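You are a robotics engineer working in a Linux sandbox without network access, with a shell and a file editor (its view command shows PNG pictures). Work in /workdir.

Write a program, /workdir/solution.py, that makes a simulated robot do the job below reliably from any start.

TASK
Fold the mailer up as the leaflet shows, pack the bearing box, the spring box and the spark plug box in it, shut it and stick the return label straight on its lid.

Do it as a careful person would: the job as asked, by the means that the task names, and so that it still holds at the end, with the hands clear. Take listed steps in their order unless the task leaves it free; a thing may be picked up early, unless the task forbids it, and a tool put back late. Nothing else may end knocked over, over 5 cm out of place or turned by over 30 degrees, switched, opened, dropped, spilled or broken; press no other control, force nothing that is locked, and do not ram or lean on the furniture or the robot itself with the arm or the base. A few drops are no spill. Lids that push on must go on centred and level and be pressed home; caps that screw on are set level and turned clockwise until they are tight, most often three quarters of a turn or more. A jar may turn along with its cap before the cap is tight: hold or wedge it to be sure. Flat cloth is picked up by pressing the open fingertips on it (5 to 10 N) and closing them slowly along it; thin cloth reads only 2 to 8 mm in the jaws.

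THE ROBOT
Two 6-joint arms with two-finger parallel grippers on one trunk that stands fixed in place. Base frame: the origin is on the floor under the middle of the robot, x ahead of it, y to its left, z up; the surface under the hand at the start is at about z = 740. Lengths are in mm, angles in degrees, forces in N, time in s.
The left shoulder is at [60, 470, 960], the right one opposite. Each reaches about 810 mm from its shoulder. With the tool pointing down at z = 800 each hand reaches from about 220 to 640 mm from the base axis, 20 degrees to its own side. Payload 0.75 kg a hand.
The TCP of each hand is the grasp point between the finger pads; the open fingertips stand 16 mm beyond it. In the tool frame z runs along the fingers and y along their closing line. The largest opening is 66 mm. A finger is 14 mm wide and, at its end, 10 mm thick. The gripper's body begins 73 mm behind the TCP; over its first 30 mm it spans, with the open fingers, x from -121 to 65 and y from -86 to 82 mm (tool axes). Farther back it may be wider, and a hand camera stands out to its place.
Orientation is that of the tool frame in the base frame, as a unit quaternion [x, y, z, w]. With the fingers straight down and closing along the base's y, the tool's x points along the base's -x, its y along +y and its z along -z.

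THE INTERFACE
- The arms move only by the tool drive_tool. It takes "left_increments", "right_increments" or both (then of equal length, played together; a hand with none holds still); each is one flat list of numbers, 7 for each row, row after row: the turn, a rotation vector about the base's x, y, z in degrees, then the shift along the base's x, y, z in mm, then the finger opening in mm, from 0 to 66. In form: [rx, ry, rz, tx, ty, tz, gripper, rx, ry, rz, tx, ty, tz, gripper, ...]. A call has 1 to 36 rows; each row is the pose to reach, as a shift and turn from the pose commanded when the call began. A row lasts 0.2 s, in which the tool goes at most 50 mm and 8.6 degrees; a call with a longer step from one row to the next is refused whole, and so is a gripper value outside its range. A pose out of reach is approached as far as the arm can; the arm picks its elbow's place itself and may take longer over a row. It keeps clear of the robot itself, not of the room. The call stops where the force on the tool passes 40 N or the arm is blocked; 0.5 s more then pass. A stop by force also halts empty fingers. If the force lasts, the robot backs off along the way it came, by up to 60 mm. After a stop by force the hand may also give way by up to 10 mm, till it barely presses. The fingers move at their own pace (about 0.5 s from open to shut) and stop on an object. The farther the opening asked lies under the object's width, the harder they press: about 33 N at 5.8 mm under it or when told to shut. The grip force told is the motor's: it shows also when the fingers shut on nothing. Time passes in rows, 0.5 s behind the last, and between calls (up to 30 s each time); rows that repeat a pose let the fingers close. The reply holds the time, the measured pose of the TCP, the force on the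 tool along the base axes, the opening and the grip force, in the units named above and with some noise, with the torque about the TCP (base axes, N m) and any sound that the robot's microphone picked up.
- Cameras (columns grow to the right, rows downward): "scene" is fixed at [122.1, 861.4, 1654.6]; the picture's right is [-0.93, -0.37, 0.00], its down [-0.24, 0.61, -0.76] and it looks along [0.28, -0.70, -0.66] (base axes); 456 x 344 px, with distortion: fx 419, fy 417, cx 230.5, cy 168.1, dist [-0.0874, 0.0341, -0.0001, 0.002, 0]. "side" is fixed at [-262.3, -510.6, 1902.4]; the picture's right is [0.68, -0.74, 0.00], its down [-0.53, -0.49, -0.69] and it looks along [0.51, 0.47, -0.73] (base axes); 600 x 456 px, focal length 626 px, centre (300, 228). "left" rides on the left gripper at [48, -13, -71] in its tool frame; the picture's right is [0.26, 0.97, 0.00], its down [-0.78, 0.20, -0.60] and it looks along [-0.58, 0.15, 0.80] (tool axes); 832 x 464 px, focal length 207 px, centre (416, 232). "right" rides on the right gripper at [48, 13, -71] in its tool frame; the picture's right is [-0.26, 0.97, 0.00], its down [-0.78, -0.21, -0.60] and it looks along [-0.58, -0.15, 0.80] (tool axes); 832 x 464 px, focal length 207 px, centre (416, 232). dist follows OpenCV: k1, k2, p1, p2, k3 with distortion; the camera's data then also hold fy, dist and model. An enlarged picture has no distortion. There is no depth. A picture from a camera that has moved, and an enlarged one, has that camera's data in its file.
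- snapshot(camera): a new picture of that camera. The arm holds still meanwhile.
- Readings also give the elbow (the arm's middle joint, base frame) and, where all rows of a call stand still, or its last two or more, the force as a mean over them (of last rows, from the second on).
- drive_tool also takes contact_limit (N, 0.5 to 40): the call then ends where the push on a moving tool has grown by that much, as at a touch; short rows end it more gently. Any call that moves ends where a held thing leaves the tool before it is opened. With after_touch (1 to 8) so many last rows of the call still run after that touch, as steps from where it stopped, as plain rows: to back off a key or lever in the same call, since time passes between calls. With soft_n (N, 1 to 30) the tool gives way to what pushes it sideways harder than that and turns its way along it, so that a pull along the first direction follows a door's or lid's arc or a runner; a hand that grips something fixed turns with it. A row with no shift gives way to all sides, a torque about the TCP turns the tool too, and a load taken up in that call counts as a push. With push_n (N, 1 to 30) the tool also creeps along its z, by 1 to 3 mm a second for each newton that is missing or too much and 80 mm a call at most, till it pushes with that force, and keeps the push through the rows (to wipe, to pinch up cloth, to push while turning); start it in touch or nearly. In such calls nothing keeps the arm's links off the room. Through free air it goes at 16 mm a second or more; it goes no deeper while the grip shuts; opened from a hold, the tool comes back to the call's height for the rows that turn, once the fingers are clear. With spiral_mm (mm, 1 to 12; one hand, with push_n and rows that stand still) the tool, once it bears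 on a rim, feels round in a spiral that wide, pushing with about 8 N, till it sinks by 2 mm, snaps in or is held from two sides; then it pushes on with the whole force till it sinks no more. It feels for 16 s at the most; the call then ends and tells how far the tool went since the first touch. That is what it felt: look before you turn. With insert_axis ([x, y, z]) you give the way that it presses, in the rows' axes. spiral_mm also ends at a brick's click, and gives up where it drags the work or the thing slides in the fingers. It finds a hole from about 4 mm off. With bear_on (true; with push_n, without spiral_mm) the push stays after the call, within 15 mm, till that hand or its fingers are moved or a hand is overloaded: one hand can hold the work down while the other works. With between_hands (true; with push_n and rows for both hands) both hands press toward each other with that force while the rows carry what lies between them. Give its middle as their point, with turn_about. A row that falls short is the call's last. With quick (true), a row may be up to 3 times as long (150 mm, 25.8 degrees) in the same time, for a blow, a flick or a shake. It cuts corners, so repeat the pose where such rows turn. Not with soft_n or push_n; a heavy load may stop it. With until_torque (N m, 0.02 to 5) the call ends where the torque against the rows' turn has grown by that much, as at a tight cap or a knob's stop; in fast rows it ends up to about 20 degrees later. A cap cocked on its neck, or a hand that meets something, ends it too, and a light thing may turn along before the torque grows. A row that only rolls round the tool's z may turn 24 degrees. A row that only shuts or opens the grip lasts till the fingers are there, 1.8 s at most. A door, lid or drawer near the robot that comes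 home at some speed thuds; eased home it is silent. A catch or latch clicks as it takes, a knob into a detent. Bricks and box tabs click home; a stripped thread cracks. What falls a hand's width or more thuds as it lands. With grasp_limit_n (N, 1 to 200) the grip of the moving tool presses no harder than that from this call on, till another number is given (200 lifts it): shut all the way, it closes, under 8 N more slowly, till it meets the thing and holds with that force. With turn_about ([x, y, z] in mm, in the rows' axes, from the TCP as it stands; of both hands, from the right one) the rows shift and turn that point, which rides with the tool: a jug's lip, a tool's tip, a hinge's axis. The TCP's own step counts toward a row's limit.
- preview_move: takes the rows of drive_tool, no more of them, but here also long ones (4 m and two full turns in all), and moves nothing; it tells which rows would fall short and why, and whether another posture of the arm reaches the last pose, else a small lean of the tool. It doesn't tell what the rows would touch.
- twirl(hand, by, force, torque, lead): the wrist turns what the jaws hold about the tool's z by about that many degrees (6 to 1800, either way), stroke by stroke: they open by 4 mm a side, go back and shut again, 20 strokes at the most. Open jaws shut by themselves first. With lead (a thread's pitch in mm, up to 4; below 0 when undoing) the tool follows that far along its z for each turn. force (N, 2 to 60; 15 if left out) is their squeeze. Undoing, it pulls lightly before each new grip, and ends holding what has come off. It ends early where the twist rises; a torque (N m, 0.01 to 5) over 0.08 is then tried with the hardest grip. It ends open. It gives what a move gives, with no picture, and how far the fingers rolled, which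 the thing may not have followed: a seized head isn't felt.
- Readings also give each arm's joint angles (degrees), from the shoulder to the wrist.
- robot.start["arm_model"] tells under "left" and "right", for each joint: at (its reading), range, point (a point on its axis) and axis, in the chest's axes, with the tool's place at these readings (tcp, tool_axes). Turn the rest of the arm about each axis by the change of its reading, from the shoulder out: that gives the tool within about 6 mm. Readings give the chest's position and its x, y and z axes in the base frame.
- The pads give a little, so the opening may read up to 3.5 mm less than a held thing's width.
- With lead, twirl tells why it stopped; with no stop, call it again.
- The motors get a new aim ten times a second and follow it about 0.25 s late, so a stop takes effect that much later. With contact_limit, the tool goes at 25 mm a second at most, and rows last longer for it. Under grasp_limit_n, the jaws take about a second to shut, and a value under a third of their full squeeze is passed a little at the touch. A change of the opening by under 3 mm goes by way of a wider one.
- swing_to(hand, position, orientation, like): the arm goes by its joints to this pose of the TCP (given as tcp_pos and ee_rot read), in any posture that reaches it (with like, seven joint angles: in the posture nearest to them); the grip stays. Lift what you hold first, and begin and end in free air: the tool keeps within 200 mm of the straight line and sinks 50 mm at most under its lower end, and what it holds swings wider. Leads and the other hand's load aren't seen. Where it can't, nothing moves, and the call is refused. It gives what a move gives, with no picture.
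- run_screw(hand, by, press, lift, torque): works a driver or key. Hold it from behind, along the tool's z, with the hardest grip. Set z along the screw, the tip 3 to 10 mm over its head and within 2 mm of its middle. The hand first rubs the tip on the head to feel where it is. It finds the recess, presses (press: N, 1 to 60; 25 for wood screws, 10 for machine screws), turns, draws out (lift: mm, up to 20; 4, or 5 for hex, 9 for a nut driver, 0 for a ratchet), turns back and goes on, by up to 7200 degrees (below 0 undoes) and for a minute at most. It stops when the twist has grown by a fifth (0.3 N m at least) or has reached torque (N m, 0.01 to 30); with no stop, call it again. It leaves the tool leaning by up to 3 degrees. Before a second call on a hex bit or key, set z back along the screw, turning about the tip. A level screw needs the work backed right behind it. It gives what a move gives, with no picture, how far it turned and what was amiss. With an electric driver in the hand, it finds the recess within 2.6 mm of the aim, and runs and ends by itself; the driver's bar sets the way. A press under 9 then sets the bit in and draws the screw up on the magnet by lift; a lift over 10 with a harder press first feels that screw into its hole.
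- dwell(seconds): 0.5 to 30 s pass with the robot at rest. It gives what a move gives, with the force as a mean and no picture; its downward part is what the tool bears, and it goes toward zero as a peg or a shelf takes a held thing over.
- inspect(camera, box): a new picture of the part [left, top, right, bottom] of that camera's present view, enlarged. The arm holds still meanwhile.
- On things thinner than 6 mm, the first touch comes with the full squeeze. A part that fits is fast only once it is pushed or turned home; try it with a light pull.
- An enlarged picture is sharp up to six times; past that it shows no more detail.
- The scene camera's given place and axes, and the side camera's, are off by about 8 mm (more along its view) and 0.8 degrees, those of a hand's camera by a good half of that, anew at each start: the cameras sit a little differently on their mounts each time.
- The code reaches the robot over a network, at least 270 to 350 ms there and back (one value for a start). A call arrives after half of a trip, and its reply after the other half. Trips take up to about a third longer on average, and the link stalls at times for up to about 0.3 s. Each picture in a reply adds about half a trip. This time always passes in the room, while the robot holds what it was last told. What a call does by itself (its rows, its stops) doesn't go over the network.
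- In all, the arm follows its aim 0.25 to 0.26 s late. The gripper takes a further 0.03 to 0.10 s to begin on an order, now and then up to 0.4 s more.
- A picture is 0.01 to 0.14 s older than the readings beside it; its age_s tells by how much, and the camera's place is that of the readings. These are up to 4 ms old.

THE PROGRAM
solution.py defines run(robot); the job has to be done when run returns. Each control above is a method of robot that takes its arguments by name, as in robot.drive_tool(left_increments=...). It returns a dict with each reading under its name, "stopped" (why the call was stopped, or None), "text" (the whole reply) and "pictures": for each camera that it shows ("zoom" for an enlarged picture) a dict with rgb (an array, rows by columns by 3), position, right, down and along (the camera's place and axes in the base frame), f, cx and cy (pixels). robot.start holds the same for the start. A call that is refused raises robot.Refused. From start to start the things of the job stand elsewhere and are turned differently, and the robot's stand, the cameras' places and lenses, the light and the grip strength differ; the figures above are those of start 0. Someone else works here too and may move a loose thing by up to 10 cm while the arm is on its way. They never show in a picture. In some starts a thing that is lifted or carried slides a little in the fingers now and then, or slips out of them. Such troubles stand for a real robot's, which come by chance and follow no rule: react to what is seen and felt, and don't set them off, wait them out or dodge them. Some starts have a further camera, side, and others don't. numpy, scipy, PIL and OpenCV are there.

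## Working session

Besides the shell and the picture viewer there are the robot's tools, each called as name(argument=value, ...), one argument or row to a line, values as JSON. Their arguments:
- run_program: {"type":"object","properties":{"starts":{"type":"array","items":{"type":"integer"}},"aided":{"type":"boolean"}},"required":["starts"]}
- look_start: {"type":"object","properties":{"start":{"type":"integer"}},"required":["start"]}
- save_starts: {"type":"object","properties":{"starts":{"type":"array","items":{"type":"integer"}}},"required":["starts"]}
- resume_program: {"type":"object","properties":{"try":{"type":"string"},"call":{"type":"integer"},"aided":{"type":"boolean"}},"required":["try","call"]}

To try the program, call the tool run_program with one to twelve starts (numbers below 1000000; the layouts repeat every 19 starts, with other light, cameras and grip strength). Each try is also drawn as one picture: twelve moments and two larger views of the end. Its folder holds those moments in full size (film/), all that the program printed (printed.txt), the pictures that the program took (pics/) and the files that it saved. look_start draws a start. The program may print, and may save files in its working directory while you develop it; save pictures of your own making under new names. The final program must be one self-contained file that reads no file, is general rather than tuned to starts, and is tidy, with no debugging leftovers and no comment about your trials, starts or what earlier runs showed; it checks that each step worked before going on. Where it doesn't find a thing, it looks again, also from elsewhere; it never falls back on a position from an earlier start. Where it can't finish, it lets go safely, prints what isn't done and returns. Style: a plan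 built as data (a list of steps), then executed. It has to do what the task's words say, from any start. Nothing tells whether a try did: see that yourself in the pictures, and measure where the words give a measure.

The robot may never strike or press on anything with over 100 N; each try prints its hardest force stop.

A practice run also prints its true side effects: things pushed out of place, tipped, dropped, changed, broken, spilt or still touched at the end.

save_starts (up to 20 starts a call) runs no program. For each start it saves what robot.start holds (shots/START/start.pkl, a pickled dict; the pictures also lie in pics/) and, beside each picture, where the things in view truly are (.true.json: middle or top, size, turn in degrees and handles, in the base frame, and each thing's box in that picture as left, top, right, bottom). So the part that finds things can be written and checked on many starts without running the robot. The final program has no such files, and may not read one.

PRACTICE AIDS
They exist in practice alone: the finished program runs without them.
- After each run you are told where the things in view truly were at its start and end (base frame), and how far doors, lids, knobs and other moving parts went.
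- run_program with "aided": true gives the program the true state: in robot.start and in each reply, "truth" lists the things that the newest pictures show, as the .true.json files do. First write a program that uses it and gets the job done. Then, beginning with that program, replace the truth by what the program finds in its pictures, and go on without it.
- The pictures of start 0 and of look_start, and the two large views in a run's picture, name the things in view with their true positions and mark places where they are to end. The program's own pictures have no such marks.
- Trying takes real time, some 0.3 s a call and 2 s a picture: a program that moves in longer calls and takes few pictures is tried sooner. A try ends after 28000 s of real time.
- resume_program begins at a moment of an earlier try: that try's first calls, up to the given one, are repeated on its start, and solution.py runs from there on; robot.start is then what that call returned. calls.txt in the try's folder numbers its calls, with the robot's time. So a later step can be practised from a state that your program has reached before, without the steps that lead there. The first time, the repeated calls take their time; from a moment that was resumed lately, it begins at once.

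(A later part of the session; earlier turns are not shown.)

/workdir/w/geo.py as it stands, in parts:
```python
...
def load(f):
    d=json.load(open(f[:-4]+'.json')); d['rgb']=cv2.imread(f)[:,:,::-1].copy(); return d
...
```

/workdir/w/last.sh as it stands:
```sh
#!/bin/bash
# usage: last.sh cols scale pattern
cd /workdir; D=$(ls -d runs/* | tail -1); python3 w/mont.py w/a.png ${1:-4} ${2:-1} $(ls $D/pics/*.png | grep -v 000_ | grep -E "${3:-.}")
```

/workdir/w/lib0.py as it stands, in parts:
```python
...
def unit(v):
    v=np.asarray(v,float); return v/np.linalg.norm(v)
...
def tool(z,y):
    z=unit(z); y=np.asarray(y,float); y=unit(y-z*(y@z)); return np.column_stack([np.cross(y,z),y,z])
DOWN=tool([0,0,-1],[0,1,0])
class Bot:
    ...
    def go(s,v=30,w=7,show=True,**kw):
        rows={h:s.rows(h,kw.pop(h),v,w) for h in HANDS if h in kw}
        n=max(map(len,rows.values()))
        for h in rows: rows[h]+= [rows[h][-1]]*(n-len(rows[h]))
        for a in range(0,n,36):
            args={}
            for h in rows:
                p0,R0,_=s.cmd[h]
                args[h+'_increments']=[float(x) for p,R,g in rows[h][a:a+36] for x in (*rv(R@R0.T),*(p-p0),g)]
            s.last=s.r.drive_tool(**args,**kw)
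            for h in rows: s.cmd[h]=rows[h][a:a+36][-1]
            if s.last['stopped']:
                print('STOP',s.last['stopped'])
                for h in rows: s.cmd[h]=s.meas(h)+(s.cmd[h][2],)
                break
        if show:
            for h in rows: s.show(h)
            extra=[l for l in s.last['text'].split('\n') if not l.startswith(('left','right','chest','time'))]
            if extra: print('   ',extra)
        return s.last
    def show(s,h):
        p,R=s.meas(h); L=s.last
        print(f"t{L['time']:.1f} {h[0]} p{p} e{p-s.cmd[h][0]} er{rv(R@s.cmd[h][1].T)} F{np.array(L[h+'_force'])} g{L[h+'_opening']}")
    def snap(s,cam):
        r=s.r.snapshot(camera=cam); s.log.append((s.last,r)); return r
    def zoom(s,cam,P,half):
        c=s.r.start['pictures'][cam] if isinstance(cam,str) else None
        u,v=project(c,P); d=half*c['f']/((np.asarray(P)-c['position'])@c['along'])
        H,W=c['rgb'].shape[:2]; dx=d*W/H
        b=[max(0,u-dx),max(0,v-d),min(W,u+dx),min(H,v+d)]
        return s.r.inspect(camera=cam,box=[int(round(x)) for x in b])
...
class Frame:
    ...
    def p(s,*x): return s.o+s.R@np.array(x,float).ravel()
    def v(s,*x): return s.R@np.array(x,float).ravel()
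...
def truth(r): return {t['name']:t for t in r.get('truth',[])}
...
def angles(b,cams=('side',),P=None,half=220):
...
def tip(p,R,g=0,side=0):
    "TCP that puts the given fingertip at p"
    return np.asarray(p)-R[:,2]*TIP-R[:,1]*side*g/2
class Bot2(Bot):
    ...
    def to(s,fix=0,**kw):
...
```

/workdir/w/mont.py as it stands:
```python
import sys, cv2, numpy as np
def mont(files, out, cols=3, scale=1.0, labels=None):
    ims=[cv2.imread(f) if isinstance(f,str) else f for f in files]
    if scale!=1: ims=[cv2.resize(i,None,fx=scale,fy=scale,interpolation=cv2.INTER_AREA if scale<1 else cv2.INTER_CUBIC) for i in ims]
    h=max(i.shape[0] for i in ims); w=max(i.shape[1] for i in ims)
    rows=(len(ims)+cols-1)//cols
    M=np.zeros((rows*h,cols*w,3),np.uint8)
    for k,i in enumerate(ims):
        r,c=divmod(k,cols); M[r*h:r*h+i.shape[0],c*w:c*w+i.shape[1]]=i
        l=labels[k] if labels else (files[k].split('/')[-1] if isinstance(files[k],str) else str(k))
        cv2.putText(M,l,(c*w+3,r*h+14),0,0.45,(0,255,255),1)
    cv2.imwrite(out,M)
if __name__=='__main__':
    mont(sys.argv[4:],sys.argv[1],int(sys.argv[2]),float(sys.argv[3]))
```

View /workdir/w/a.png

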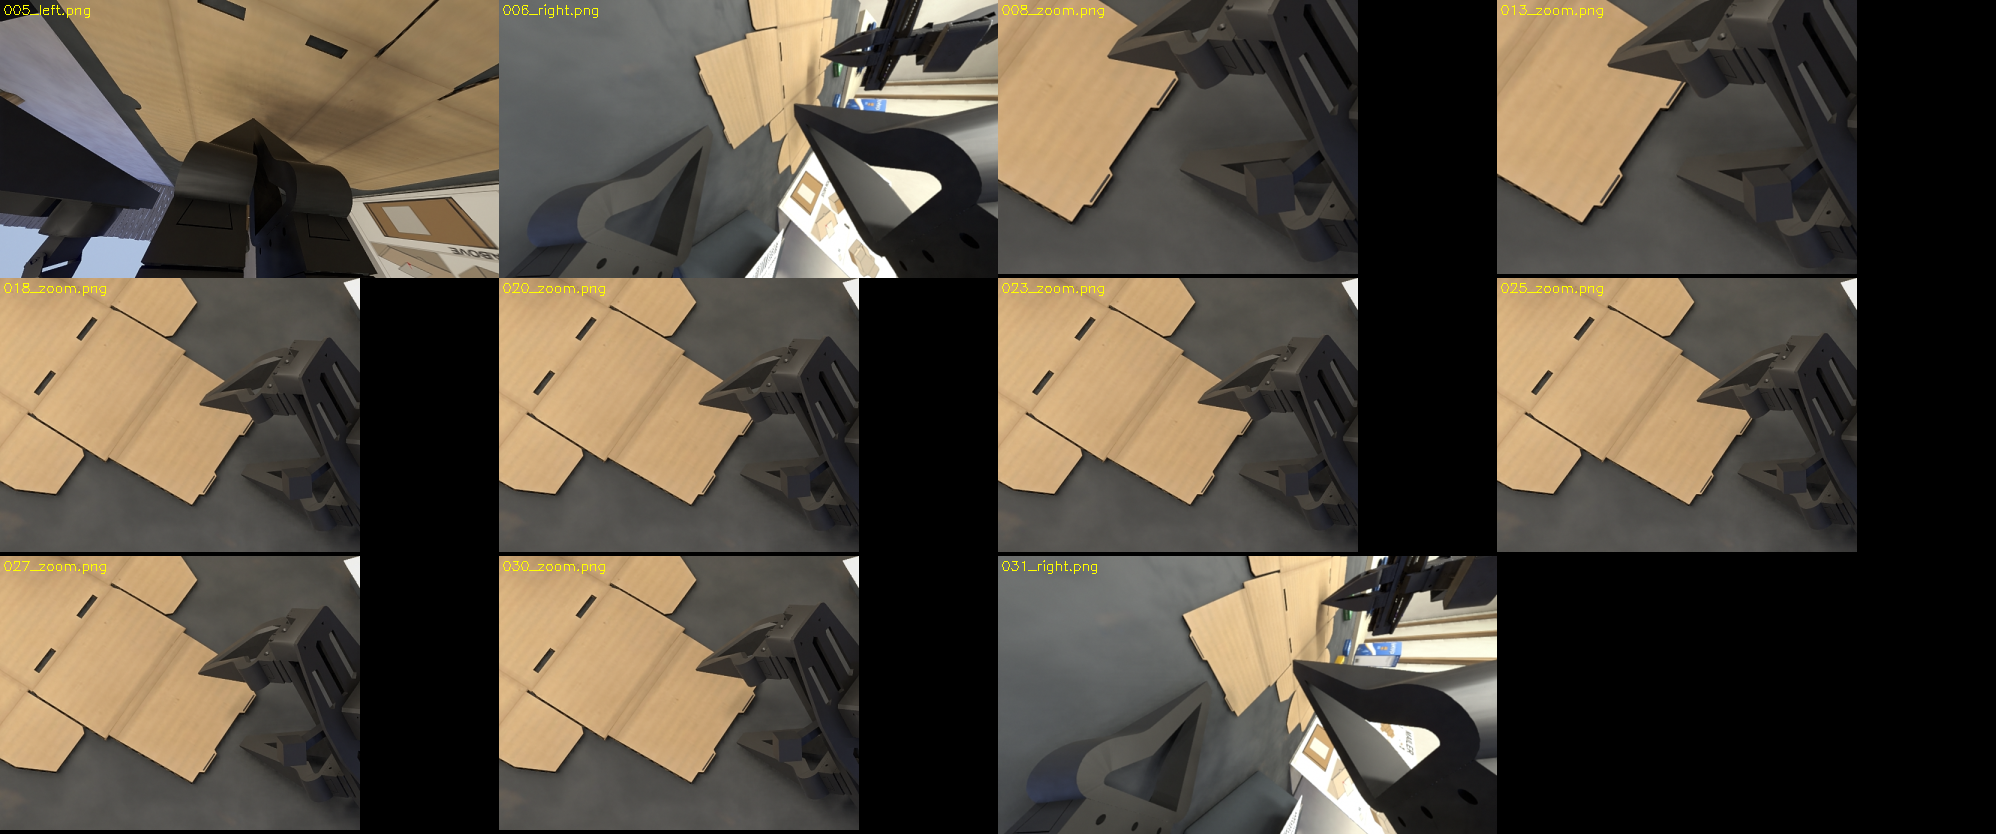

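```bash
cd /workdir && D=$(ls -d runs/* | tail -1); grep -v "^    \[" $D/printed.txt | cut -c1-170 | head -32; ls $D/film
```

```text
[[-1.  -0.1 -0.1]
 [-0.1  0.6  0.8]
 [ 0.   0.8 -0.6]] [[-0.1  1.   0. ]
 [ 0.9  0.1 -0.4]
 [-0.4 -0.  -0.9]]
t10.2 l p[372.2  12.3 779.1] e[ 2.  -1.4 -0.8] er[ 0.2 -0.1 -0.1] F[-5.1  5.7  1.7] g0.0 off[ 5.8 -4.7  0.6]
t10.2 r p[ 399.7 -272.8  798.8] e[-0.5 -1.1 -1.8] er[-0.3  0.1  0.1] F[-4.5 -1.4  2.1] g66.0 off[ 4.2  0.9 -7.8]
[51.6, 42.6, 0.0, 83.3, 19.1, 37.1, -46.0] [7.3, 31.1, 0.0, 118.2, 67.3, 55.7, -51.7]
t12.4 l p[371.5  13.  765. ] e[ 1.3 -0.7  0.1] er[0.4 0.2 0.1] F[-3.6  3.9  2. ] g0.0 off[ 5.8 -4.7  0.6]
t12.4 r p[ 399.1 -272.9  785.8] e[-1.1 -1.2  0.2] er[-0.5  0.1  0.3] F[-4.8 -1.6  2.9] g66.0 off[ 4.2  0.9 -7.8]
t14.2 l p[372.2  12.3 763.1] e[ 2.  -1.4  3.2] er[0.2 0.1 0.2] F[-4.1  5.4  5. ] g0.0 off[ 5.8 -4.7  0.6]
t14.2 r p[ 399.1 -272.7  781.2] e[-1.1 -1.   0.6] er[-0.5  0.1  0.3] F[-7.2 -2.6  5. ] g65.8 off[ 4.2  0.9 -7.8]
t15.4 l p[373.1  10.8 762.4] e[ 2.9 -2.9  7.5] er[-0.2 -0.1  0.3] F[-6.6  7.6  9.8] g0.0 off[ 5.8 -4.7  0.6]
t15.4 r p[ 399.4 -273.   780.7] e[-0.8 -1.3  5.1] er[-0.4  0.1  0.2] F[-11.9  -9.1  18.1] g64.7 off[ 4.2  0.9 -7.8]
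t16.6 l p[374.3   9.2 762.4] e[ 4.1 -4.5 12.5] er[-0.6 -0.4  0.3] F[-5.4  7.3 13. ] g0.0 off[ 5.8 -4.7  0.6]
t16.6 r p[ 399.8 -273.3  780.3] e[-0.4 -1.6  9.7] er[-0.3  0.4 -0. ] F[-16.7 -11.1  27. ] g64.2 off[ 4.2  0.9 -7.8]
STOP stopped in row 2 (right hand): the force on the tool passed its limit at 40 N (the readings are from after the stop); the commanded pose is now the measured one
t18.6 l p[375.4   7.9 762.9] e[ 5.2 -5.8 18. ] er[-1.  -0.5  0.4] F[-1.9  1.3  6. ] g0.0 off[ 5.8 -4.7  0.6]
t18.6 r p[ 399.9 -273.5  781. ] e[-0.3 -1.8 15.4] er[ 0.2  0.9 -0.3] F[-2.4 -1.7  8.4] g64.9 off[ 4.2  0.9 -7.8]
STOP stopped in row 2 (right hand): the force on the tool passed its limit at 51 N (the readings are from after the stop); the commanded pose is now the measured one
t19.9 l p[377.7   4.6 763. ] e[ 7.5 -9.1 23.1] er[-1.6 -0.8  0.4] F[ 4.6 -4.4  3. ] g0.0 off[ 5.8 -4.7  0.6]
t19.9 r p[ 400.4 -273.6  780.9] e[ 0.2 -1.9 20.3] er[ 0.4  1.2 -0.3] F[-1.8 -1.9  7.5] g64.9 off[ 4.2  0.9 -7.8]
STOP stopped in row 3 (right hand): the force on the tool passed its limit at 62 N (the readings are from after the stop); the commanded pose is now the measured one
t21.4 r p[ 400.5 -273.   780.8] e[  1.3 -11.3  11.2] er[-0.1  1.5 -0.8] F[-1.4 -1.2  4.5] g65.5 off[ 4.2  0.9 -7.8]
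    bw=0 fw=0 lbe=0 lfe=0 low=0 lwt=-0 rfe=0 riw=0 row=0 rwt=0 {'centre': [380.0, -30.0, 741.0], 'yaw': -84.0, 'tilt': 0}
STOP stopped in row 3 (right hand): the force on the tool passed its limit at 47 N (the readings are from after the stop); the commanded pose is now the measured one
t23.3 r p[ 400.8 -272.8  780.7] e[  2.6 -21.   11.1] er[-0.4  1.8 -1.2] F[-0.9 -0.7  4.7] g65.3 off[ 4.2  0.9 -7.8]
    bw=0 fw=0 lbe=0 lfe=0 low=0 lwt=-0 rfe=0 riw=0 row=0 rwt=0 {'centre': [380.0, -30.0, 741.0], 'yaw': -84.0, 'tilt': 0}
STOP stopped in row 3 (right hand): the force on the tool passed its limit at 47 N (the readings are from after the stop); the commanded pose is now the measured one
t25.3 r p[ 401.5 -272.3  781.1] e[  4.4 -30.5  11.5] er[-0.7  2.1 -1.7] F[-1.   0.7  5. ] g65.4 off[ 4.2  0.9 -7.8]
    bw=0 fw=0 lbe=0 lfe=0 low=0 lwt=-0 rfe=0 riw=0 row=0 rwt=0 {'centre': [380.0, -30.0, 741.0], 'yaw': -84.0, 'tilt': 0}
STOP stopped in row 3 (right hand): the force on the tool passed its limit at 47 N (the readings are from after the stop); the commanded pose is now the measured one
00_0s.png
01_8s.png
02_8s.png
03_14s.png
04_14s.png
05_20s.png
06_20s.png
07_25s.png
08_25s.png
09_31s.png
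10_31s.png
11_32s.png
```

View /workdir/runs/004_start0/film.png

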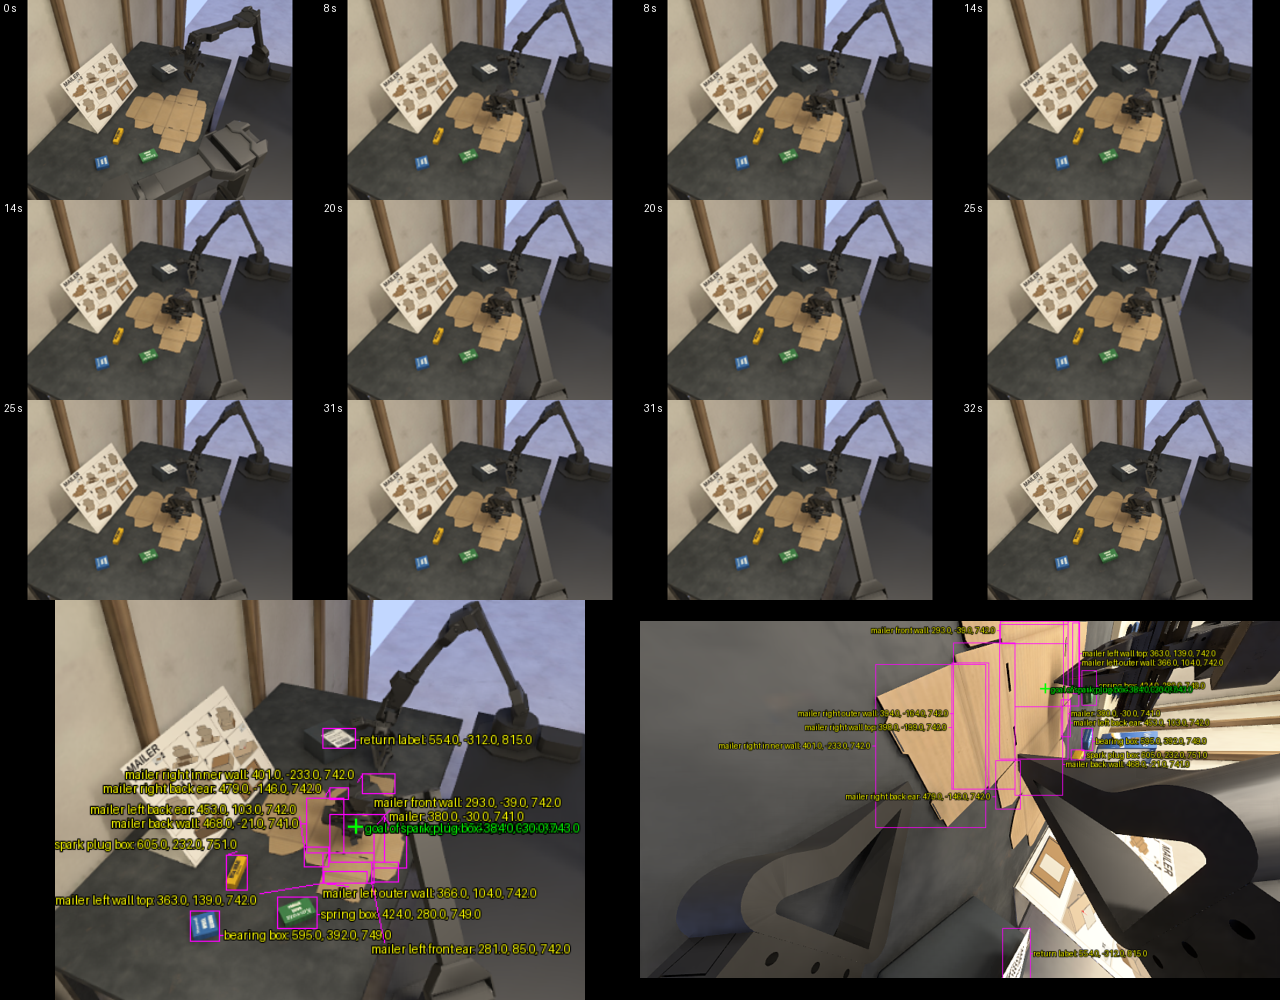

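```bash
cd /workdir && python3 - <<'E'
s=open('w/lib0.py').read()
s=s.replace("""            if s.last['stopped']:
                print('STOP',s.last['stopped'])""","""            s.rec(kw)
            if s.last['stopped']:
                print('STOP',s.last['stopped'][:80])""")
s=s.replace("""    def show(s,h):""","""    def rec(s,kw,pic=None):
        with open('log.pkl','ab') as f: pickle.dump(dict(cmd=dict(s.cmd),kw=kw,pic=pic,r={k:v for k,v in s.last.items() if k not in('pictures','text','arm_model')}),f)
    def show(s,h):""")
s=s.replace("r=s.r.snapshot(camera=cam); s.log.append((s.last,r)); return r","r=s.r.snapshot(camera=cam); s.rec({k:v for k,v in r.items() if k!='pictures'},r['pictures']); return r")
s=s.replace("('left','right','chest','time'))]","('left','right','chest','time','stop'))]")
open('w/lib0.py','w').write(s)
E
cat > w/exp.py <<'E'
def run(robot):
    b=Bot2(robot)
    T=truth(robot.start); M=Frame(T['mailer']['centre'],T['mailer']['yaw'])
    RL=tool(M.v(.4,0,-1),M.v(0,1,0))
    if RL[2,0]>0: RL=tool(M.v(.4,0,-1),M.v(0,-1,0))
    el=np.radians(40)
    RR=tool(M.v(-np.cos(el),0,-np.sin(el)),[0,0,1])
    lo=-1
    b.to(left=[(tip(M.p(-30,0,200),RL),RL,0),(tip(M.p(-30,0,25),RL),RL,0)],right=[(tip(M.p(245,0,200),RR,66,lo),RR,66),(tip(M.p(245,0,25),RR,66,lo),RR,66)],fix=2)
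    b.to(left=[(tip(M.p(-27,0,-8),RL),RL,0,4)],right=[(tip(M.p(245,0,4),RR,66,lo),RR,66,4)])
    for x in (235,228,221,214):
        b.to(right=[(tip(M.p(x,0,4.5),RR,66,lo),RR,66,3)])
        angles(b,P=M.p(200,0,0),half=100)
    for x,z in ((210,10),(205,20),(195,40)):
        b.to(right=[(tip(M.p(x,0,z),RR,66,lo),RR,66,3)])
        angles(b,P=M.p(200,0,0),half=100)
    b.snap('right')
E
cat w/lib0.py w/exp.py > solution.py
```

```text
(no output)
```

run_program(
  starts=[0],
  aided=true,
)

```text
start 0: the program ran to its end; ended at 26 s after 19 calls; force stops 2, the hardest at 43 N; side effects: return box is still touched; picture: runs/005_start0/film.png
truly, at the start (base frame, mm): mailer middle [374.0, -22.0, 741.0], turned -84.0 degrees; bearing box middle [595.0, 392.0, 749.0], turned -48.0 degrees; mailer inside top [378.0, -21.0, 743.0], turned -84.0 degrees; spring box middle [424.0, 280.0, 749.0], turned 48.0 degrees; spark plug box middle [605.0, 232.0, 751.0], turned 101.0 degrees; return label middle [554.0, -312.0, 815.0], turned -120.0 degrees; mailer front wall middle [287.0, -30.0, 741.0], turned to 0.0 degrees (shut 90.0, open 0.0); mailer right outer wall middle [388.0, -156.0, 741.0], turned to -0.0 degrees (shut 90.0, open 0.0); mailer right front ear middle [300.0, -155.0, 741.0], turned to -0.0 degrees (shut 90.0, open 0.0); mailer right wall top middle [391.0, -191.0, 741.0], turned to 0.0 degrees (shut 90.0, open 0.0); mailer back wall middle [462.0, -13.0, 741.0], turned to -0.0 degrees (shut 90.0, open 0.0); mailer right back ear middle [473.0, -138.0, 741.0], turned to 0.0 degrees (shut 90.0, open 0.0); mailer right inner wall middle [394.0, -225.0, 741.0], turned to 0.0 degrees (shut 90.0, open 0.0); mailer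 left front ear middle [276.0, 94.0, 741.0], turned to -0.0 degrees (shut 90.0, open 0.0); mailer left outer wall middle [361.0, 113.0, 741.0], turned to -0.0 degrees (shut 90.0, open 0.0); mailer left back ear middle [448.0, 111.0, 741.0], turned to 0.0 degrees (shut 90.0, open 0.0)
truly, at the end (base frame, mm): mailer middle [379.0, -7.0, 741.0], turned -85.0 degrees; bearing box middle [595.0, 392.0, 749.0], turned -48.0 degrees; mailer inside top [383.0, -7.0, 743.0], turned -85.0 degrees; spring box middle [424.0, 280.0, 749.0], turned 48.0 degrees; spark plug box middle [605.0, 232.0, 751.0], turned 101.0 degrees; return label middle [554.0, -312.0, 815.0], turned -120.0 degrees; mailer right inner wall middle [398.0, -210.0, 742.0], turned to 0.0 degrees (shut 90.0, open 0.0); mailer right wall top middle [395.0, -176.0, 742.0], turned to -0.0 degrees (shut 90.0, open 0.0); mailer right outer wall middle [392.0, -142.0, 742.0], turned to 0.0 degrees (shut 90.0, open 0.0); mailer back wall middle [467.0, 1.0, 742.0], turned to 0.0 degrees (shut 90.0, open 0.0); mailer front wall middle [292.0, -15.0, 742.0], turned to 0.2 degrees (shut 90.0, open 0.0); mailer left outer wall middle [367.0, 127.0, 742.0], turned to 0.0 degrees (shut 90.0, open 0.0); mailer right front ear middle [305.0, -140.0, 742.0], turned to -0.0 degrees (shut 90.0, open 0.0); mailer right back ear middle [477.0, -124.0, 742.0], turned to 0.2 degrees (shut 90.0, open 0.0); mailer left back ear middle [454.0, 125.0, 742.0], turned to 0.0 degrees (shut 90.0, open 0.0); mailer left front ear middle [281.0, 109.0, 742.0], turned to 0.4 degrees (shut 90.0, open 0.0)
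truly, parts that move: mailer front wall turns from 90 (shut) to 0 (open) degrees: 0 at the start, 0 to 0.2 on the way, 0.2 at the end; mailer right outer wall turns from 90 (shut) to 0 (open) degrees: -0 at the start, -0 to 0.2 on the way, 0 at the end; mailer right front ear turns from 90 (shut) to 0 (open) degrees: -0 at the start, -0 to -0 on the way, -0 at the end; mailer right wall top turns from 90 (shut) to 0 (open) degrees: 0 at the start, 0 to 0.2 on the way, -0 at the end; mailer back wall turns from 90 (shut) to 0 (open) degrees: -0 at the start, -0 to -0 on the way, 0 at the end; mailer right back ear turns from 90 (shut) to 0 (open) degrees: 0 at the start, 0 to 0.2 on the way, 0.2 at the end; mailer right inner wall turns from 90 (shut) to 0 (open) degrees: 0 at the start, 0 to 0.1 on the way, 0 at the end; mailer left front ear turns from 90 (shut) to 0 (open) degrees: -0 at the start, -0 to 0.4 on the way, 0.4 at the end
t9.8 l p[370.7  12.  779.4] e[ 0.5 -1.7 -0.5] er[ 0.1  0.2 -0. ] F[-5.1  5.6  1.6] g0.0 off[ 4.9 -4.8  0.8]
t9.8 r p[ 398.7 -257.3  800.2] e[ 0.  -0.5 -0.4] er[-0.3  0.1 -0. ] F[-4.6 -1.7  3.2] g66.0 off[ 4.3  1.3 -7.8]
t11.4 l p[374.5   6.6 762.4] e[ 3.9 -4.2 15.5] er[-0.9 -0.3  0.2] F[-6.6  8.9 16.9] g0.0 off[ 4.9 -4.8  0.8]
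t11.4 r p[ 397.3 -257.3  781. ] e[-1.4 -0.5  1.4] er[-0.1  0.1  0.1] F[-8.  -4.   8.8] g65.6 off[ 4.3  1.3 -7.8]
t12.9 r p[ 399.9 -253.5  781.2] e[ 2.3 -6.7  1.1] er[-0.3  0.3 -0.7] F[-4.7 -8.4  9.3] g65.9 off[ 4.3  1.3 -7.8]
    bw=0 fw=0 lbe=0 lfe=0 low=0 lwt=-0 rbe=0 riw=0 row=0 rwt=0 {'centre': [378.0, -28.0, 741.0], 'yaw': -84.0, 'tilt': 0}
t14.9 r p[ 400.5 -249.4  780.8] e[ 3.6 -9.6  0.7] er[-0.4  0.1 -0.9] F[ -7.3 -15.2  13.2] g65.8 off[ 4.3  1.3 -7.8]
    bw=0 fw=0 lbe=0 lfe=0 low=0 lwt=-0 rbe=0 riw=0 row=0 rwt=0 {'centre': [379.0, -29.0, 741.0], 'yaw': -84.0, 'tilt': 0}
t16.8 r p[ 401.2 -248.8  780.8] e[  5.  -15.9   0.7] er[-0.6  0.7 -1.5] F[-12.3 -25.1  20.9] g65.7 off[ 4.3  1.3 -7.8]
    bw=0 fw=0 lbe=0 lfe=0 low=0 lwt=-0 rbe=0 riw=0 row=0 rwt=0 {'centre': [379.0, -29.0, 741.0], 'yaw': -84.0, 'tilt': 0}
STOP stopped in row 3 (right hand): the force on the tool passed its limit at 43 N (t
t18.6 r p[ 401.6 -248.9  780.9] e[  6.2 -23.    0.8] er[-0.8  1.2 -2. ] F[ 0.4 -1.4  3.1] g65.6 off[ 4.3  1.3 -7.8]
    bw=0 fw=0 lbe=0 lfe=0 low=0 lwt=-0 rbe=0 riw=0 row=0 rwt=0 {'centre': [379.0, -29.0, 741.0], 'yaw': -84.0, 'tilt': 0}
STOP stopped in row 3 (right hand): the force on the tool passed its limit at 42 N (t
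t20.8 r p[ 404.2 -245.2  781.5] e[  9.2 -23.3  -4.1] er[-1.4  1.  -2.2] F[2.4 1.1 0.2] g66.0 off[ 4.3  1.3 -7.8]
    bw=0 fw=0 lbe=0 lfe=0 low=0 lwt=-0 rbe=0 riw=0 row=0 rwt=-0 {'centre': [380.0, -26.0, 741.0], 'yaw': -84.0, 'tilt': 0}
t22.7 r p[ 396.  -219.2  784.5] e[  1.5  -2.2 -11.1] er[-1.4  0.4  0.6] F[-3.3 -1.7  0.3] g66.0 off[ 4.3  1.3 -7.8]
    bw=0 fw=0 lbe=0 lfe=0 low=0 rbe=0 rfe=-0 riw=0 row=0 rwt=-0 {'centre': [379.0, -7.0, 741.0], 'yaw': -85.0, 'tilt': 0}
t24.7 r p[ 393.8 -209.3  797.9] e[  0.4  -2.3 -17.7] er[-1.4  0.7  0.5] F[ 3.1  0.2 -5.1] g66.0 off[ 4.3  1.3 -7.8]
    bw=0 fw=0 lbe=0 lfe=0 low=0 rbe=0 rfe=-0 riw=0 row=0 rwt=-0 {'centre': [379.0, -7.0, 741.0], 'yaw': -85.0, 'tilt': 0}
```

```bash
cd /workdir && w/last.sh 4 0.6
```

```text
(no output)
```

View /workdir/w/a.png

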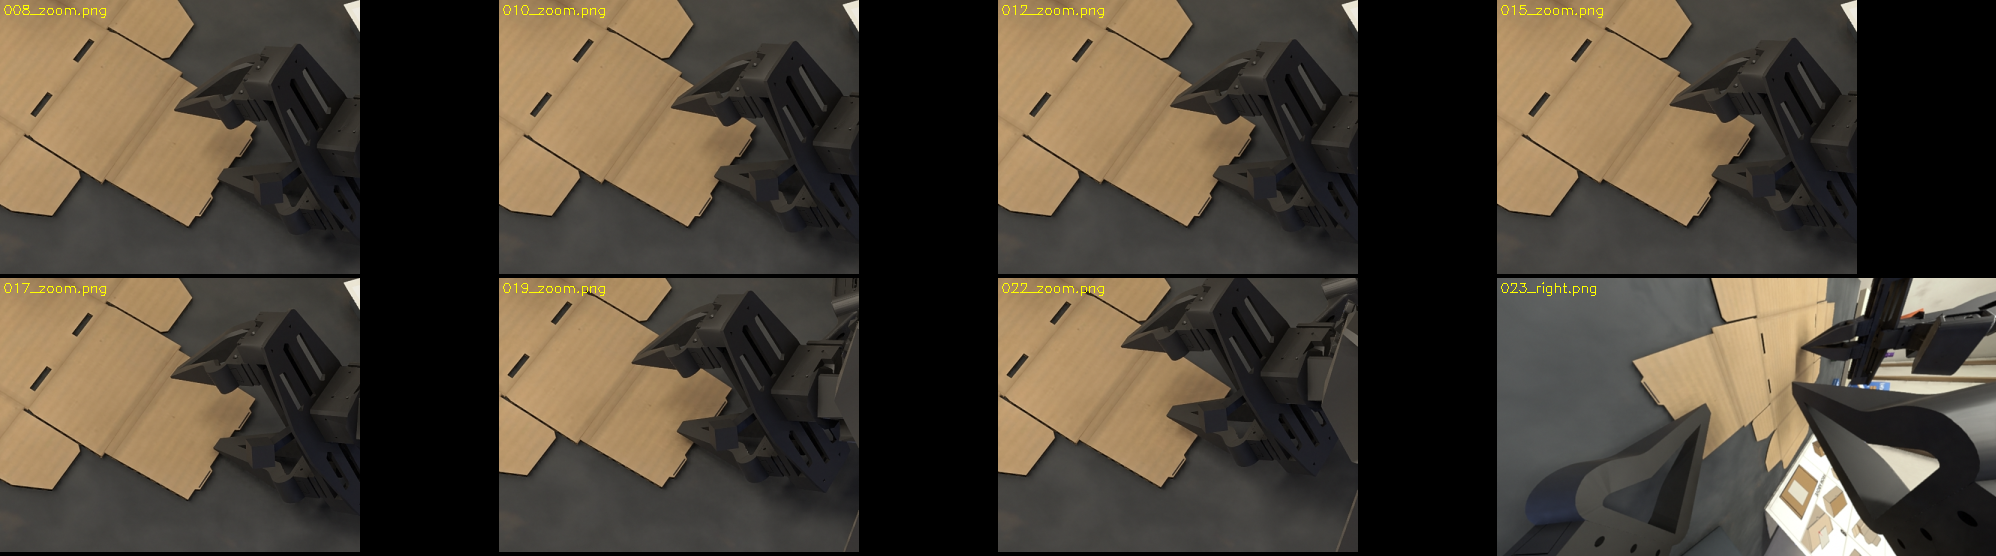

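```bash
cd /workdir && python3 - <<'E'
import pickle,numpy as np
np.set_printoptions(precision=2,suppress=True,linewidth=200)
from scipy.spatial.transform import Rotation as Rot
for i in (0,1,5,9):
  s=pickle.load(open(f'shots/{i}/start.pkl','rb'))
  for h in('left','right'):
    m=s['arm_model'][h]; P=np.array(m['point']); A=np.array(m['axis']); t=np.array(m['tcp']); X=np.array(m['tool_axes']); q=np.array(m['at'])
    # undo all joints
    pts=list(P)+[t]; ax=list(A); X=X.copy()
    for j in range(6,-1,-1):
        if j==2: continue
        R=Rot.from_rotvec(-np.radians(q[j])*ax[j]/np.linalg.norm(ax[j])).as_matrix()
        for k in range(j+1,8): pts[k]=pts[j]+R@(pts[k]-pts[j])
        for k in range(j+1,7): ax[k]=R@ax[k]
        X=X@R.T
    print(i,h,np.array(pts)[[3,4,5,6,7]].ravel(), s['chest position'])
    if i==0: print(np.array(ax).ravel(),X.ravel())
    c=s['pictures'][h]; R=Rot.from_quat(s[h+'_ee_rot']).as_matrix()
    print('    cam',R.T@(c['position']-np.array(s[h+'_tcp_pos'])),R.T@c['right'],R.T@c['down'],R.T@c['along'],c['f'],c['cx'],c['cy'],c.get('dist'),c['rgb'].shape)
E
```

```text
0 left [119.5  470.   300.02 119.51 469.99 500.09 119.57 470.03 600.09 119.68 470.01 704.76 119.56 470.06 799.82] [-0.2, 0.2, 959.9]
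[ 0.  0. -1. -0.  1.  0.  0.  0.  0. -0.  1. -0. -0. -0. -1. -0.  1. -0. -0.  0. -1.] [ 1. -0.  0.  0.  1. -0. -0. -0.  1.]
    cam [ 47.78 -13.29 -70.12] [ 0.26  0.97 -0.  ] [-0.78  0.2  -0.6 ] [-0.58  0.15  0.8 ] 206.8 416.0 232.0 None (464, 832, 3)
0 right [ 119.51 -470.    299.99  119.47 -469.97  500.04  119.5  -469.98  600.02  119.55 -470.04  704.74  119.42 -470.03  799.74] [-0.2, 0.2, 959.9]
[ 0.  0.  1. -0.  1.  0.  0.  0.  0. -0.  1. -0. -0. -0.  1. -0.  1.  0. -0. -0.  1.] [ 1.  0.  0. -0.  1.  0. -0. -0.  1.]
    cam [ 48.64  12.85 -70.37] [-0.26  0.97 -0.  ] [-0.78 -0.21 -0.6 ] [-0.58 -0.15  0.8 ] 206.8 416.0 232.0 None (464, 832, 3)
1 left [119.49 470.   299.96 119.45 470.06 500.03 119.44 470.03 600.05 119.42 470.02 704.76 119.41 470.01 799.77] [0.1, 0.1, 960.2]
    cam [ 48.16 -13.14 -70.02] [ 0.25  0.97 -0.  ] [-0.78  0.2  -0.6 ] [-0.58  0.15  0.8 ] 206.8 416.0 232.0 None (464, 832, 3)
1 right [ 119.54 -470.01  299.99  119.52 -469.96  500.    119.61 -469.97  600.04  119.63 -469.98  704.75  119.6  -470.    799.76] [0.1, 0.1, 960.2]
    cam [ 48.    13.39 -70.35] [-0.26  0.97  0.  ] [-0.78 -0.21 -0.6 ] [-0.58 -0.15  0.8 ] 206.8 416.0 232.0 None (464, 832, 3)
5 left [119.58 469.96 300.04 119.68 470.   500.04 119.63 469.97 600.05 119.63 469.98 704.76 119.55 470.05 799.77] [-0.0, -0.1, 960.0]
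    cam [ 48.72 -13.08 -70.  ] [ 0.26  0.97 -0.  ] [-0.77  0.21 -0.6 ] [-0.58  0.15  0.8 ] 206.8 416.0 232.0 None (464, 832, 3)
5 right [ 119.5  -469.97  299.96  119.45 -470.02  500.02  119.47 -470.05  600.04  119.51 -470.    704.75  119.43 -470.03  799.76] [-0.0, -0.1, 960.0]
    cam [ 47.92  13.16 -70.28] [-0.26  0.97  0.  ] [-0.77 -0.2  -0.6 ] [-0.58 -0.15  0.8 ] 206.8 416.0 232.0 None (464, 832, 3)
9 left [119.57 469.99 300.01 119.63 470.02 500.04 119.56 470.01 600.   119.52 469.98 704.8  119.47 469.96 799.81] [0.2, -0.2, 959.9]
    cam [ 47.96 -13.12 -70.17] [0.25 0.97 0.  ] [-0.78  0.2  -0.6 ] [-0.58  0.15  0.8 ] 206.8 416.0 232.0 None (464, 832, 3)
9 right [ 119.57 -470.02  300.05  119.62 -470.01  499.95  119.6  -469.96  600.    119.56 -469.94  704.71  119.43 -470.03  799.72] [0.2, -0.2, 959.9]
    cam [ 48.51  12.85 -70.17] [-0.26  0.97 -0.  ] [-0.77 -0.21 -0.6 ] [-0.58 -0.15  0.8 ] 206.8 416.0 232.0 None (464, 832, 3)
```

```bash
cd /workdir && cat > w/kin.py <<'E'
SHOULDER={'left':np.array([60.,470,960]),'right':np.array([60.,-470,960])}
QSIGN={'left':np.array([-1,1,1,-1,1,-1.]),'right':np.ones(6)}
UPPER=np.array([59.55,0,300.]); FORE=300.; HAND=199.8
QLO=np.radians([-175,-104,2,-175,-105,-175]); QHI=np.radians([175,70,178,175,126,175])
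def Ry(a): c,s=np.cos(a),np.sin(a); return np.array([[c,0,s],[0,1,0],[-s,0,c]])
def Rz(a): c,s=np.cos(a),np.sin(a); return np.array([[c,-s,0],[s,c,0],[0,0,1]])
def joints(reply,h): return np.radians(np.delete(reply[h+'_joint angles'],2))*QSIGN[h]
def chain(h,q):
    R0=Rz(q[0]); R1=R0@Ry(q[1]); e=SHOULDER[h]+R1@UPPER; R2=R1@Ry(q[2]); w=e+R2[:,2]*FORE
    R3=R2@Rz(q[3]); R4=R3@Ry(q[4]); R=R4@Rz(q[5]); p=w+R[:,2]*HAND
    pts=np.array([SHOULDER[h],SHOULDER[h],e,w,w,w]); ax=np.array([[0,0,1],R0[:,1],R0[:,1],R2[:,2],R3[:,1],R4[:,2]])
    return p,R,pts,ax
def fk(h,q): return chain(h,q)[:2]
def ik(h,p,R,near=None):
    w=p-R[:,2]*HAND-SHOULDER[h]; a=np.arctan2(w[1],w[0]); r=np.hypot(w[0],w[1]); d=np.linalg.norm(w); L=np.linalg.norm(UPPER); o=np.arctan2(UPPER[0],UPPER[2])
    c=(d*d-L*L-FORE**2)/(2*L*FORE)
    if abs(c)>1: return None
    e=np.arccos(c); s=np.arctan2(r,w[2])-np.arctan2(FORE*np.sin(e),L+FORE*np.cos(e))-o; e+=o
    W=(Rz(a)@Ry(s+e)).T@R; best=None
    for sg in (1,-1):
        t=sg*np.arccos(np.clip(W[2,2],-1,1)); f=np.arctan2(sg*W[1,2],sg*W[0,2]); ro=np.arctan2(sg*W[2,1],-sg*W[2,0])
        q=np.array([a,s,e,f,t,ro])
        if near is None: return q
        if best is None or np.abs(q-near).sum()<np.abs(best-near).sum(): best=q
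    return best
def inlim(q,m=3): return q is not None and np.all(q>QLO+np.radians(m)) and np.all(q<QHI-np.radians(m))
E
cat > w/exp.py <<'E'
def run(robot):
    b=Bot2(robot)
    T=truth(robot.start); M=Frame(T['mailer']['centre'],T['mailer']['yaw'])
    rng=np.random.default_rng(int(T['mailer']['centre'][0]))
    for c in ('side','scene'): b.zoom(c,M.p(0,80,0),260)
    park={h:(np.array([330,s*420,1050.]),DOWN,66) for h,s in (('left',1),('right',-1))}
    b.go(left=[park['left']],right=[park['right']])
    for c in ('side','scene'): b.zoom(c,M.p(0,80,0),260)
    for h,s in (('left',1),('right',-1)):
        n=0
        while n<16:
            p=np.array([rng.uniform(300,520),s*rng.uniform(-20,200),rng.uniform(860,980)])
            aim=M.p(rng.uniform(-100,100),rng.uniform(-30,130),0)
            z=unit(aim-p+rng.normal(0,30,3))
            if z[2]>-.65: continue
            a=rng.uniform(0,2*np.pi); R=tool(z,[np.cos(a),np.sin(a),0])
            q=ik(h,p,R); q0=ik(h,*b.cmd[h][:2])
            if not inlim(q,12) or q[2]<.5 or q[4]<.4 or abs(q[3])>1.6: continue
            way=[(*fk(h,q0+(q-q0)*t),[66,0,30,66][n%4]) for t in np.linspace(0,1,9)[1:]]
            if min(k[0][2] for k in way)<850: continue
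            b.go(**{h:way+[way[-1]+(2,)]},show=False); b.snap(h); n+=1
        q=ik(h,*park[h][:2]); q0=ik(h,*b.cmd[h][:2])
        b.go(**{h:[(*fk(h,q0+(q-q0)*t),66) for t in np.linspace(0,1,9)[1:]]})
E
cat w/lib0.py w/kin.py w/exp.py > solution.py
```

```text
(no output)
```

run_program(
  starts=[0,13],
  aided=true,
)

```text
start 0: the program ran to its end; ended at 218 s after 77 calls; force stops 0; side effects: none; picture: runs/006_start0/film.png
truly, at the start (base frame, mm): mailer middle [374.0, -22.0, 741.0], turned -84.0 degrees; bearing box middle [595.0, 392.0, 749.0], turned -48.0 degrees; mailer inside top [378.0, -21.0, 743.0], turned -84.0 degrees; spring box middle [424.0, 280.0, 749.0], turned 48.0 degrees; spark plug box middle [605.0, 232.0, 751.0], turned 101.0 degrees; return label middle [554.0, -312.0, 815.0], turned -120.0 degrees; mailer front wall middle [287.0, -30.0, 741.0], turned to 0.0 degrees (shut 90.0, open 0.0); mailer right outer wall middle [388.0, -156.0, 741.0], turned to -0.0 degrees (shut 90.0, open 0.0); mailer right front ear middle [300.0, -155.0, 741.0], turned to -0.0 degrees (shut 90.0, open 0.0); mailer right wall top middle [391.0, -191.0, 741.0], turned to 0.0 degrees (shut 90.0, open 0.0); mailer back wall middle [462.0, -13.0, 741.0], turned to -0.0 degrees (shut 90.0, open 0.0); mailer right back ear middle [473.0, -138.0, 741.0], turned to 0.0 degrees (shut 90.0, open 0.0); mailer right inner wall middle [394.0, -225.0, 741.0], turned to 0.0 degrees (shut 90.0, open 0.0); mailer left front ear middle [276.0, 94.0, 741.0], turned to -0.0 degrees (shut 90.0, open 0.0); mailer left outer wall middle [361.0, 113.0, 741.0], turned to -0.0 degrees (shut 90.0, open 0.0); mailer left back ear middle [448.0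, 111.0, 741.0], turned to 0.0 degrees (shut 90.0, open 0.0)
truly, at the end (base frame, mm): mailer middle [374.0, -22.0, 741.0], turned -84.0 degrees; bearing box middle [595.0, 392.0, 749.0], turned -48.0 degrees; mailer inside top [378.0, -21.0, 743.0], turned -84.0 degrees; spring box middle [424.0, 280.0, 749.0], turned 48.0 degrees; spark plug box middle [605.0, 232.0, 751.0], turned 101.0 degrees; return label middle [554.0, -312.0, 815.0], turned -120.0 degrees; mailer right inner wall middle [394.0, -225.0, 741.0], turned to 0.0 degrees (shut 90.0, open 0.0); mailer right wall top middle [391.0, -191.0, 741.0], turned to 0.0 degrees (shut 90.0, open 0.0); label feeder middle [591.0, -334.0, 777.0], turned -120.0 degrees; mailer left inner wall middle [354.0, 181.0, 741.0], turned to 0.0 degrees (shut 90.0, open 0.0); mailer right front ear middle [300.0, -155.0, 741.0], turned to -0.0 degrees (shut 90.0, open 0.0); mailer right outer wall middle [388.0, -156.0, 741.0], turned to -0.0 degrees (shut 90.0, open 0.0); mailer left wall top middle [357.0, 147.0, 741.0], turned to 0.0 degrees (shut 90.0, open 0.0); mailer left outer wall middle [361.0, 113.0, 741.0], turned to -0.0 degrees (shut 90.0, open 0.0); mailer right back ear middle [473.0, -138.0, 741.0], turned to 0.0 degrees (shut 90.0, open 0.0)
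truly, parts that move: mailer front wall turns from 90 (shut) to 0 (open) degrees: 0 at the start, 0 to 0 on the way, 0 at the end; mailer right outer wall turns from 90 (shut) to 0 (open) degrees: -0 at the start, -0 to -0 on the way, -0 at the end; mailer right front ear turns from 90 (shut) to 0 (open) degrees: -0 at the start, -0 to -0 on the way, -0 at the end; mailer right wall top turns from 90 (shut) to 0 (open) degrees: 0 at the start, 0 to 0 on the way, 0 at the end; mailer back wall turns from 90 (shut) to 0 (open) degrees: -0 at the start, -0 to -0 on the way, -0 at the end; mailer right back ear turns from 90 (shut) to 0 (open) degrees: 0 at the start, 0 to 0 on the way, 0 at the end; mailer right inner wall turns from 90 (shut) to 0 (open) degrees: 0 at the start, 0 to 0 on the way, 0 at the end; mailer left front ear turns from 90 (shut) to 0 (open) degrees: -0 at the start, -0 to -0 on the way, -0 at the end
t4.3 l p[ 325.4  423.6 1051.5] e[-4.6  3.6  1.5] er[1.  0.5 0.1] F[-4.   1.3 -2.1] g66.0
t4.3 r p[ 333.7 -417.7 1053.3] e[3.7 2.3 3.3] er[ 0.8  0.5 -0.1] F[6.5 1.6 1.6] g66.0
t122.8 l p[ 330.3  416.7 1046.5] e[ 0.3 -3.3 -3.5] er[ 1.   1.1 -0.5] F[ 1.4 -0.4 -3.8] g66.3
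t218.3 r p[ 330.4 -416.5 1048.9] e[ 0.4  3.5 -1.1] er[1.1 1.1 0.3] F[-0.8  0.7 -4.8] g65.8

start 13: the program ran to its end; ended at 231 s after 77 calls; force stops 0; side effects: none; picture: runs/006_start13/film.png
truly, at the start (base frame, mm): mailer middle [329.0, 16.0, 741.0], turned -89.0 degrees; bearing box middle [503.0, 439.0, 749.0], turned 165.0 degrees; mailer inside top [333.0, 16.0, 743.0], turned -89.0 degrees; spring box middle [468.0, 249.0, 749.0], turned -161.0 degrees; spark plug box middle [594.0, 366.0, 751.0], turned -113.0 degrees; return label middle [452.0, -254.0, 815.0], turned -103.0 degrees; mailer front wall middle [241.0, 14.0, 741.0], turned to 0.0 degrees (shut 90.0, open 0.0); mailer left inner wall middle [323.0, 220.0, 741.0], turned to 0.0 degrees (shut 90.0, open 0.0); mailer right front ear middle [245.0, -111.0, 741.0], turned to -0.0 degrees (shut 90.0, open 0.0); mailer right outer wall middle [332.0, -119.0, 741.0], turned to -0.0 degrees (shut 90.0, open 0.0); mailer left wall top middle [324.0, 186.0, 741.0], turned to 0.0 degrees (shut 90.0, open 0.0); mailer back wall middle [417.0, 18.0, 741.0], turned to -0.0 degrees (shut 90.0, open 0.0); mailer right wall top middle [333.0, -154.0, 741.0], turned to 0.0 degrees (shut 90.0, open 0.0); mailer left front ear middle [239.0, 139.0, 741.0], turned to -0.0 degrees (shut 90.0, open 0.0); mailer left outer wall middle [325.0, 151.0, 741.0], turned to -0.0 degrees (shut 90.0, open 0.0); mailer right back ear middle [418.0, -107.0, 741.0], turned to 0.0 degrees (shut 90.0, open 0.0)
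truly, at the end (base frame, mm): mailer middle [329.0, 16.0, 741.0], turned -89.0 degrees; bearing box middle [503.0, 439.0, 749.0], turned 165.0 degrees; mailer inside top [333.0, 16.0, 743.0], turned -89.0 degrees; spring box middle [468.0, 249.0, 749.0], turned -161.0 degrees; spark plug box middle [594.0, 366.0, 751.0], turned -113.0 degrees; return label middle [452.0, -254.0, 815.0], turned -103.0 degrees; label feeder middle [494.0, -264.0, 777.0], turned -103.0 degrees; mailer left inner wall middle [323.0, 220.0, 741.0], turned to 0.0 degrees (shut 90.0, open 0.0); mailer right inner wall middle [334.0, -188.0, 741.0], turned to 0.0 degrees (shut 90.0, open 0.0); mailer left wall top middle [324.0, 186.0, 741.0], turned to 0.0 degrees (shut 90.0, open 0.0); mailer right wall top middle [333.0, -154.0, 741.0], turned to 0.0 degrees (shut 90.0, open 0.0); mailer left outer wall middle [325.0, 151.0, 741.0], turned to -0.0 degrees (shut 90.0, open 0.0); mailer left back ear middle [412.0, 143.0, 741.0], turned to 0.0 degrees (shut 90.0, open 0.0); mailer left front ear middle [239.0, 139.0, 741.0], turned to -0.0 degrees (shut 90.0, open 0.0); mailer right outer wall middle [332.0, -119.0, 741.0], turned to -0.0 degrees (shut 90.0, open 0.0); mailer right front ear middle [245.0, -111.0, 741.0], turned to -0.0 degrees (shut 90.0, open 0.0)
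truly, parts that move: mailer front wall turns from 90 (shut) to 0 (open) degrees: 0 at the start, 0 to 0 on the way, 0 at the end; mailer left inner wall turns from 90 (shut) to 0 (open) degrees: 0 at the start, 0 to 0 on the way, 0 at the end; mailer right front ear turns from 90 (shut) to 0 (open) degrees: -0 at the start, -0 to -0 on the way, -0 at the end; mailer right outer wall turns from 90 (shut) to 0 (open) degrees: -0 at the start, -0 to -0 on the way, -0 at the end; mailer left wall top turns from 90 (shut) to 0 (open) degrees: 0 at the start, 0 to 0 on the way, 0 at the end; mailer back wall turns from 90 (shut) to 0 (open) degrees: -0 at the start, -0 to -0 on the way, -0 at the end; mailer right wall top turns from 90 (shut) to 0 (open) degrees: 0 at the start, 0 to 0 on the way, 0 at the end; mailer left front ear turns from 90 (shut) to 0 (open) degrees: -0 at the start, -0 to -0 on the way, -0 at the end
t4.7 l p[ 332.7  418.7 1047.3] e[ 2.7 -1.3 -2.7] er[ 0.   0.5 -0. ] F[ 6.  -1.3  0.7] g65.8
t4.7 r p[ 332.8 -418.6 1055.5] e[2.8 1.4 5.5] er[0.6 0.5 0. ] F[7.2 1.5 1.8] g66.0
t113.4 l p[ 330.5  417.8 1042.8] e[ 0.5 -2.2 -7.2] er[-0.1  1.3 -0.7] F[ 0.3  0.  -3.4] g66.0
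t231.0 r p[ 331.1 -418.5 1049.6] e[ 1.1  1.5 -0.4] er[ 1.3  1.  -0.1] F[ 1.7  0.5 -3.8] g66.0
```

```bash
cd /workdir; ls -ld --time-style=full-iso runs/00[67]*/{solution.py,film.png}; w/last.sh 6 0.38 'left|right'
```

```text
-rw-r--r-- 1 agent agent 1305856 1970-01-01 00:00:00.000000000 +0000 runs/006_start0/film.png
-rw-r--r-- 1 agent agent    8499 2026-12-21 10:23:40.801870208 +0000 runs/006_start0/solution.py
-rw-r--r-- 1 agent agent 1371988 1970-01-01 00:00:00.000000000 +0000 runs/006_start13/film.png
-rw-r--r-- 1 agent agent    8499 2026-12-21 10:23:41.211172255 +0000 runs/006_start13/solution.py
```

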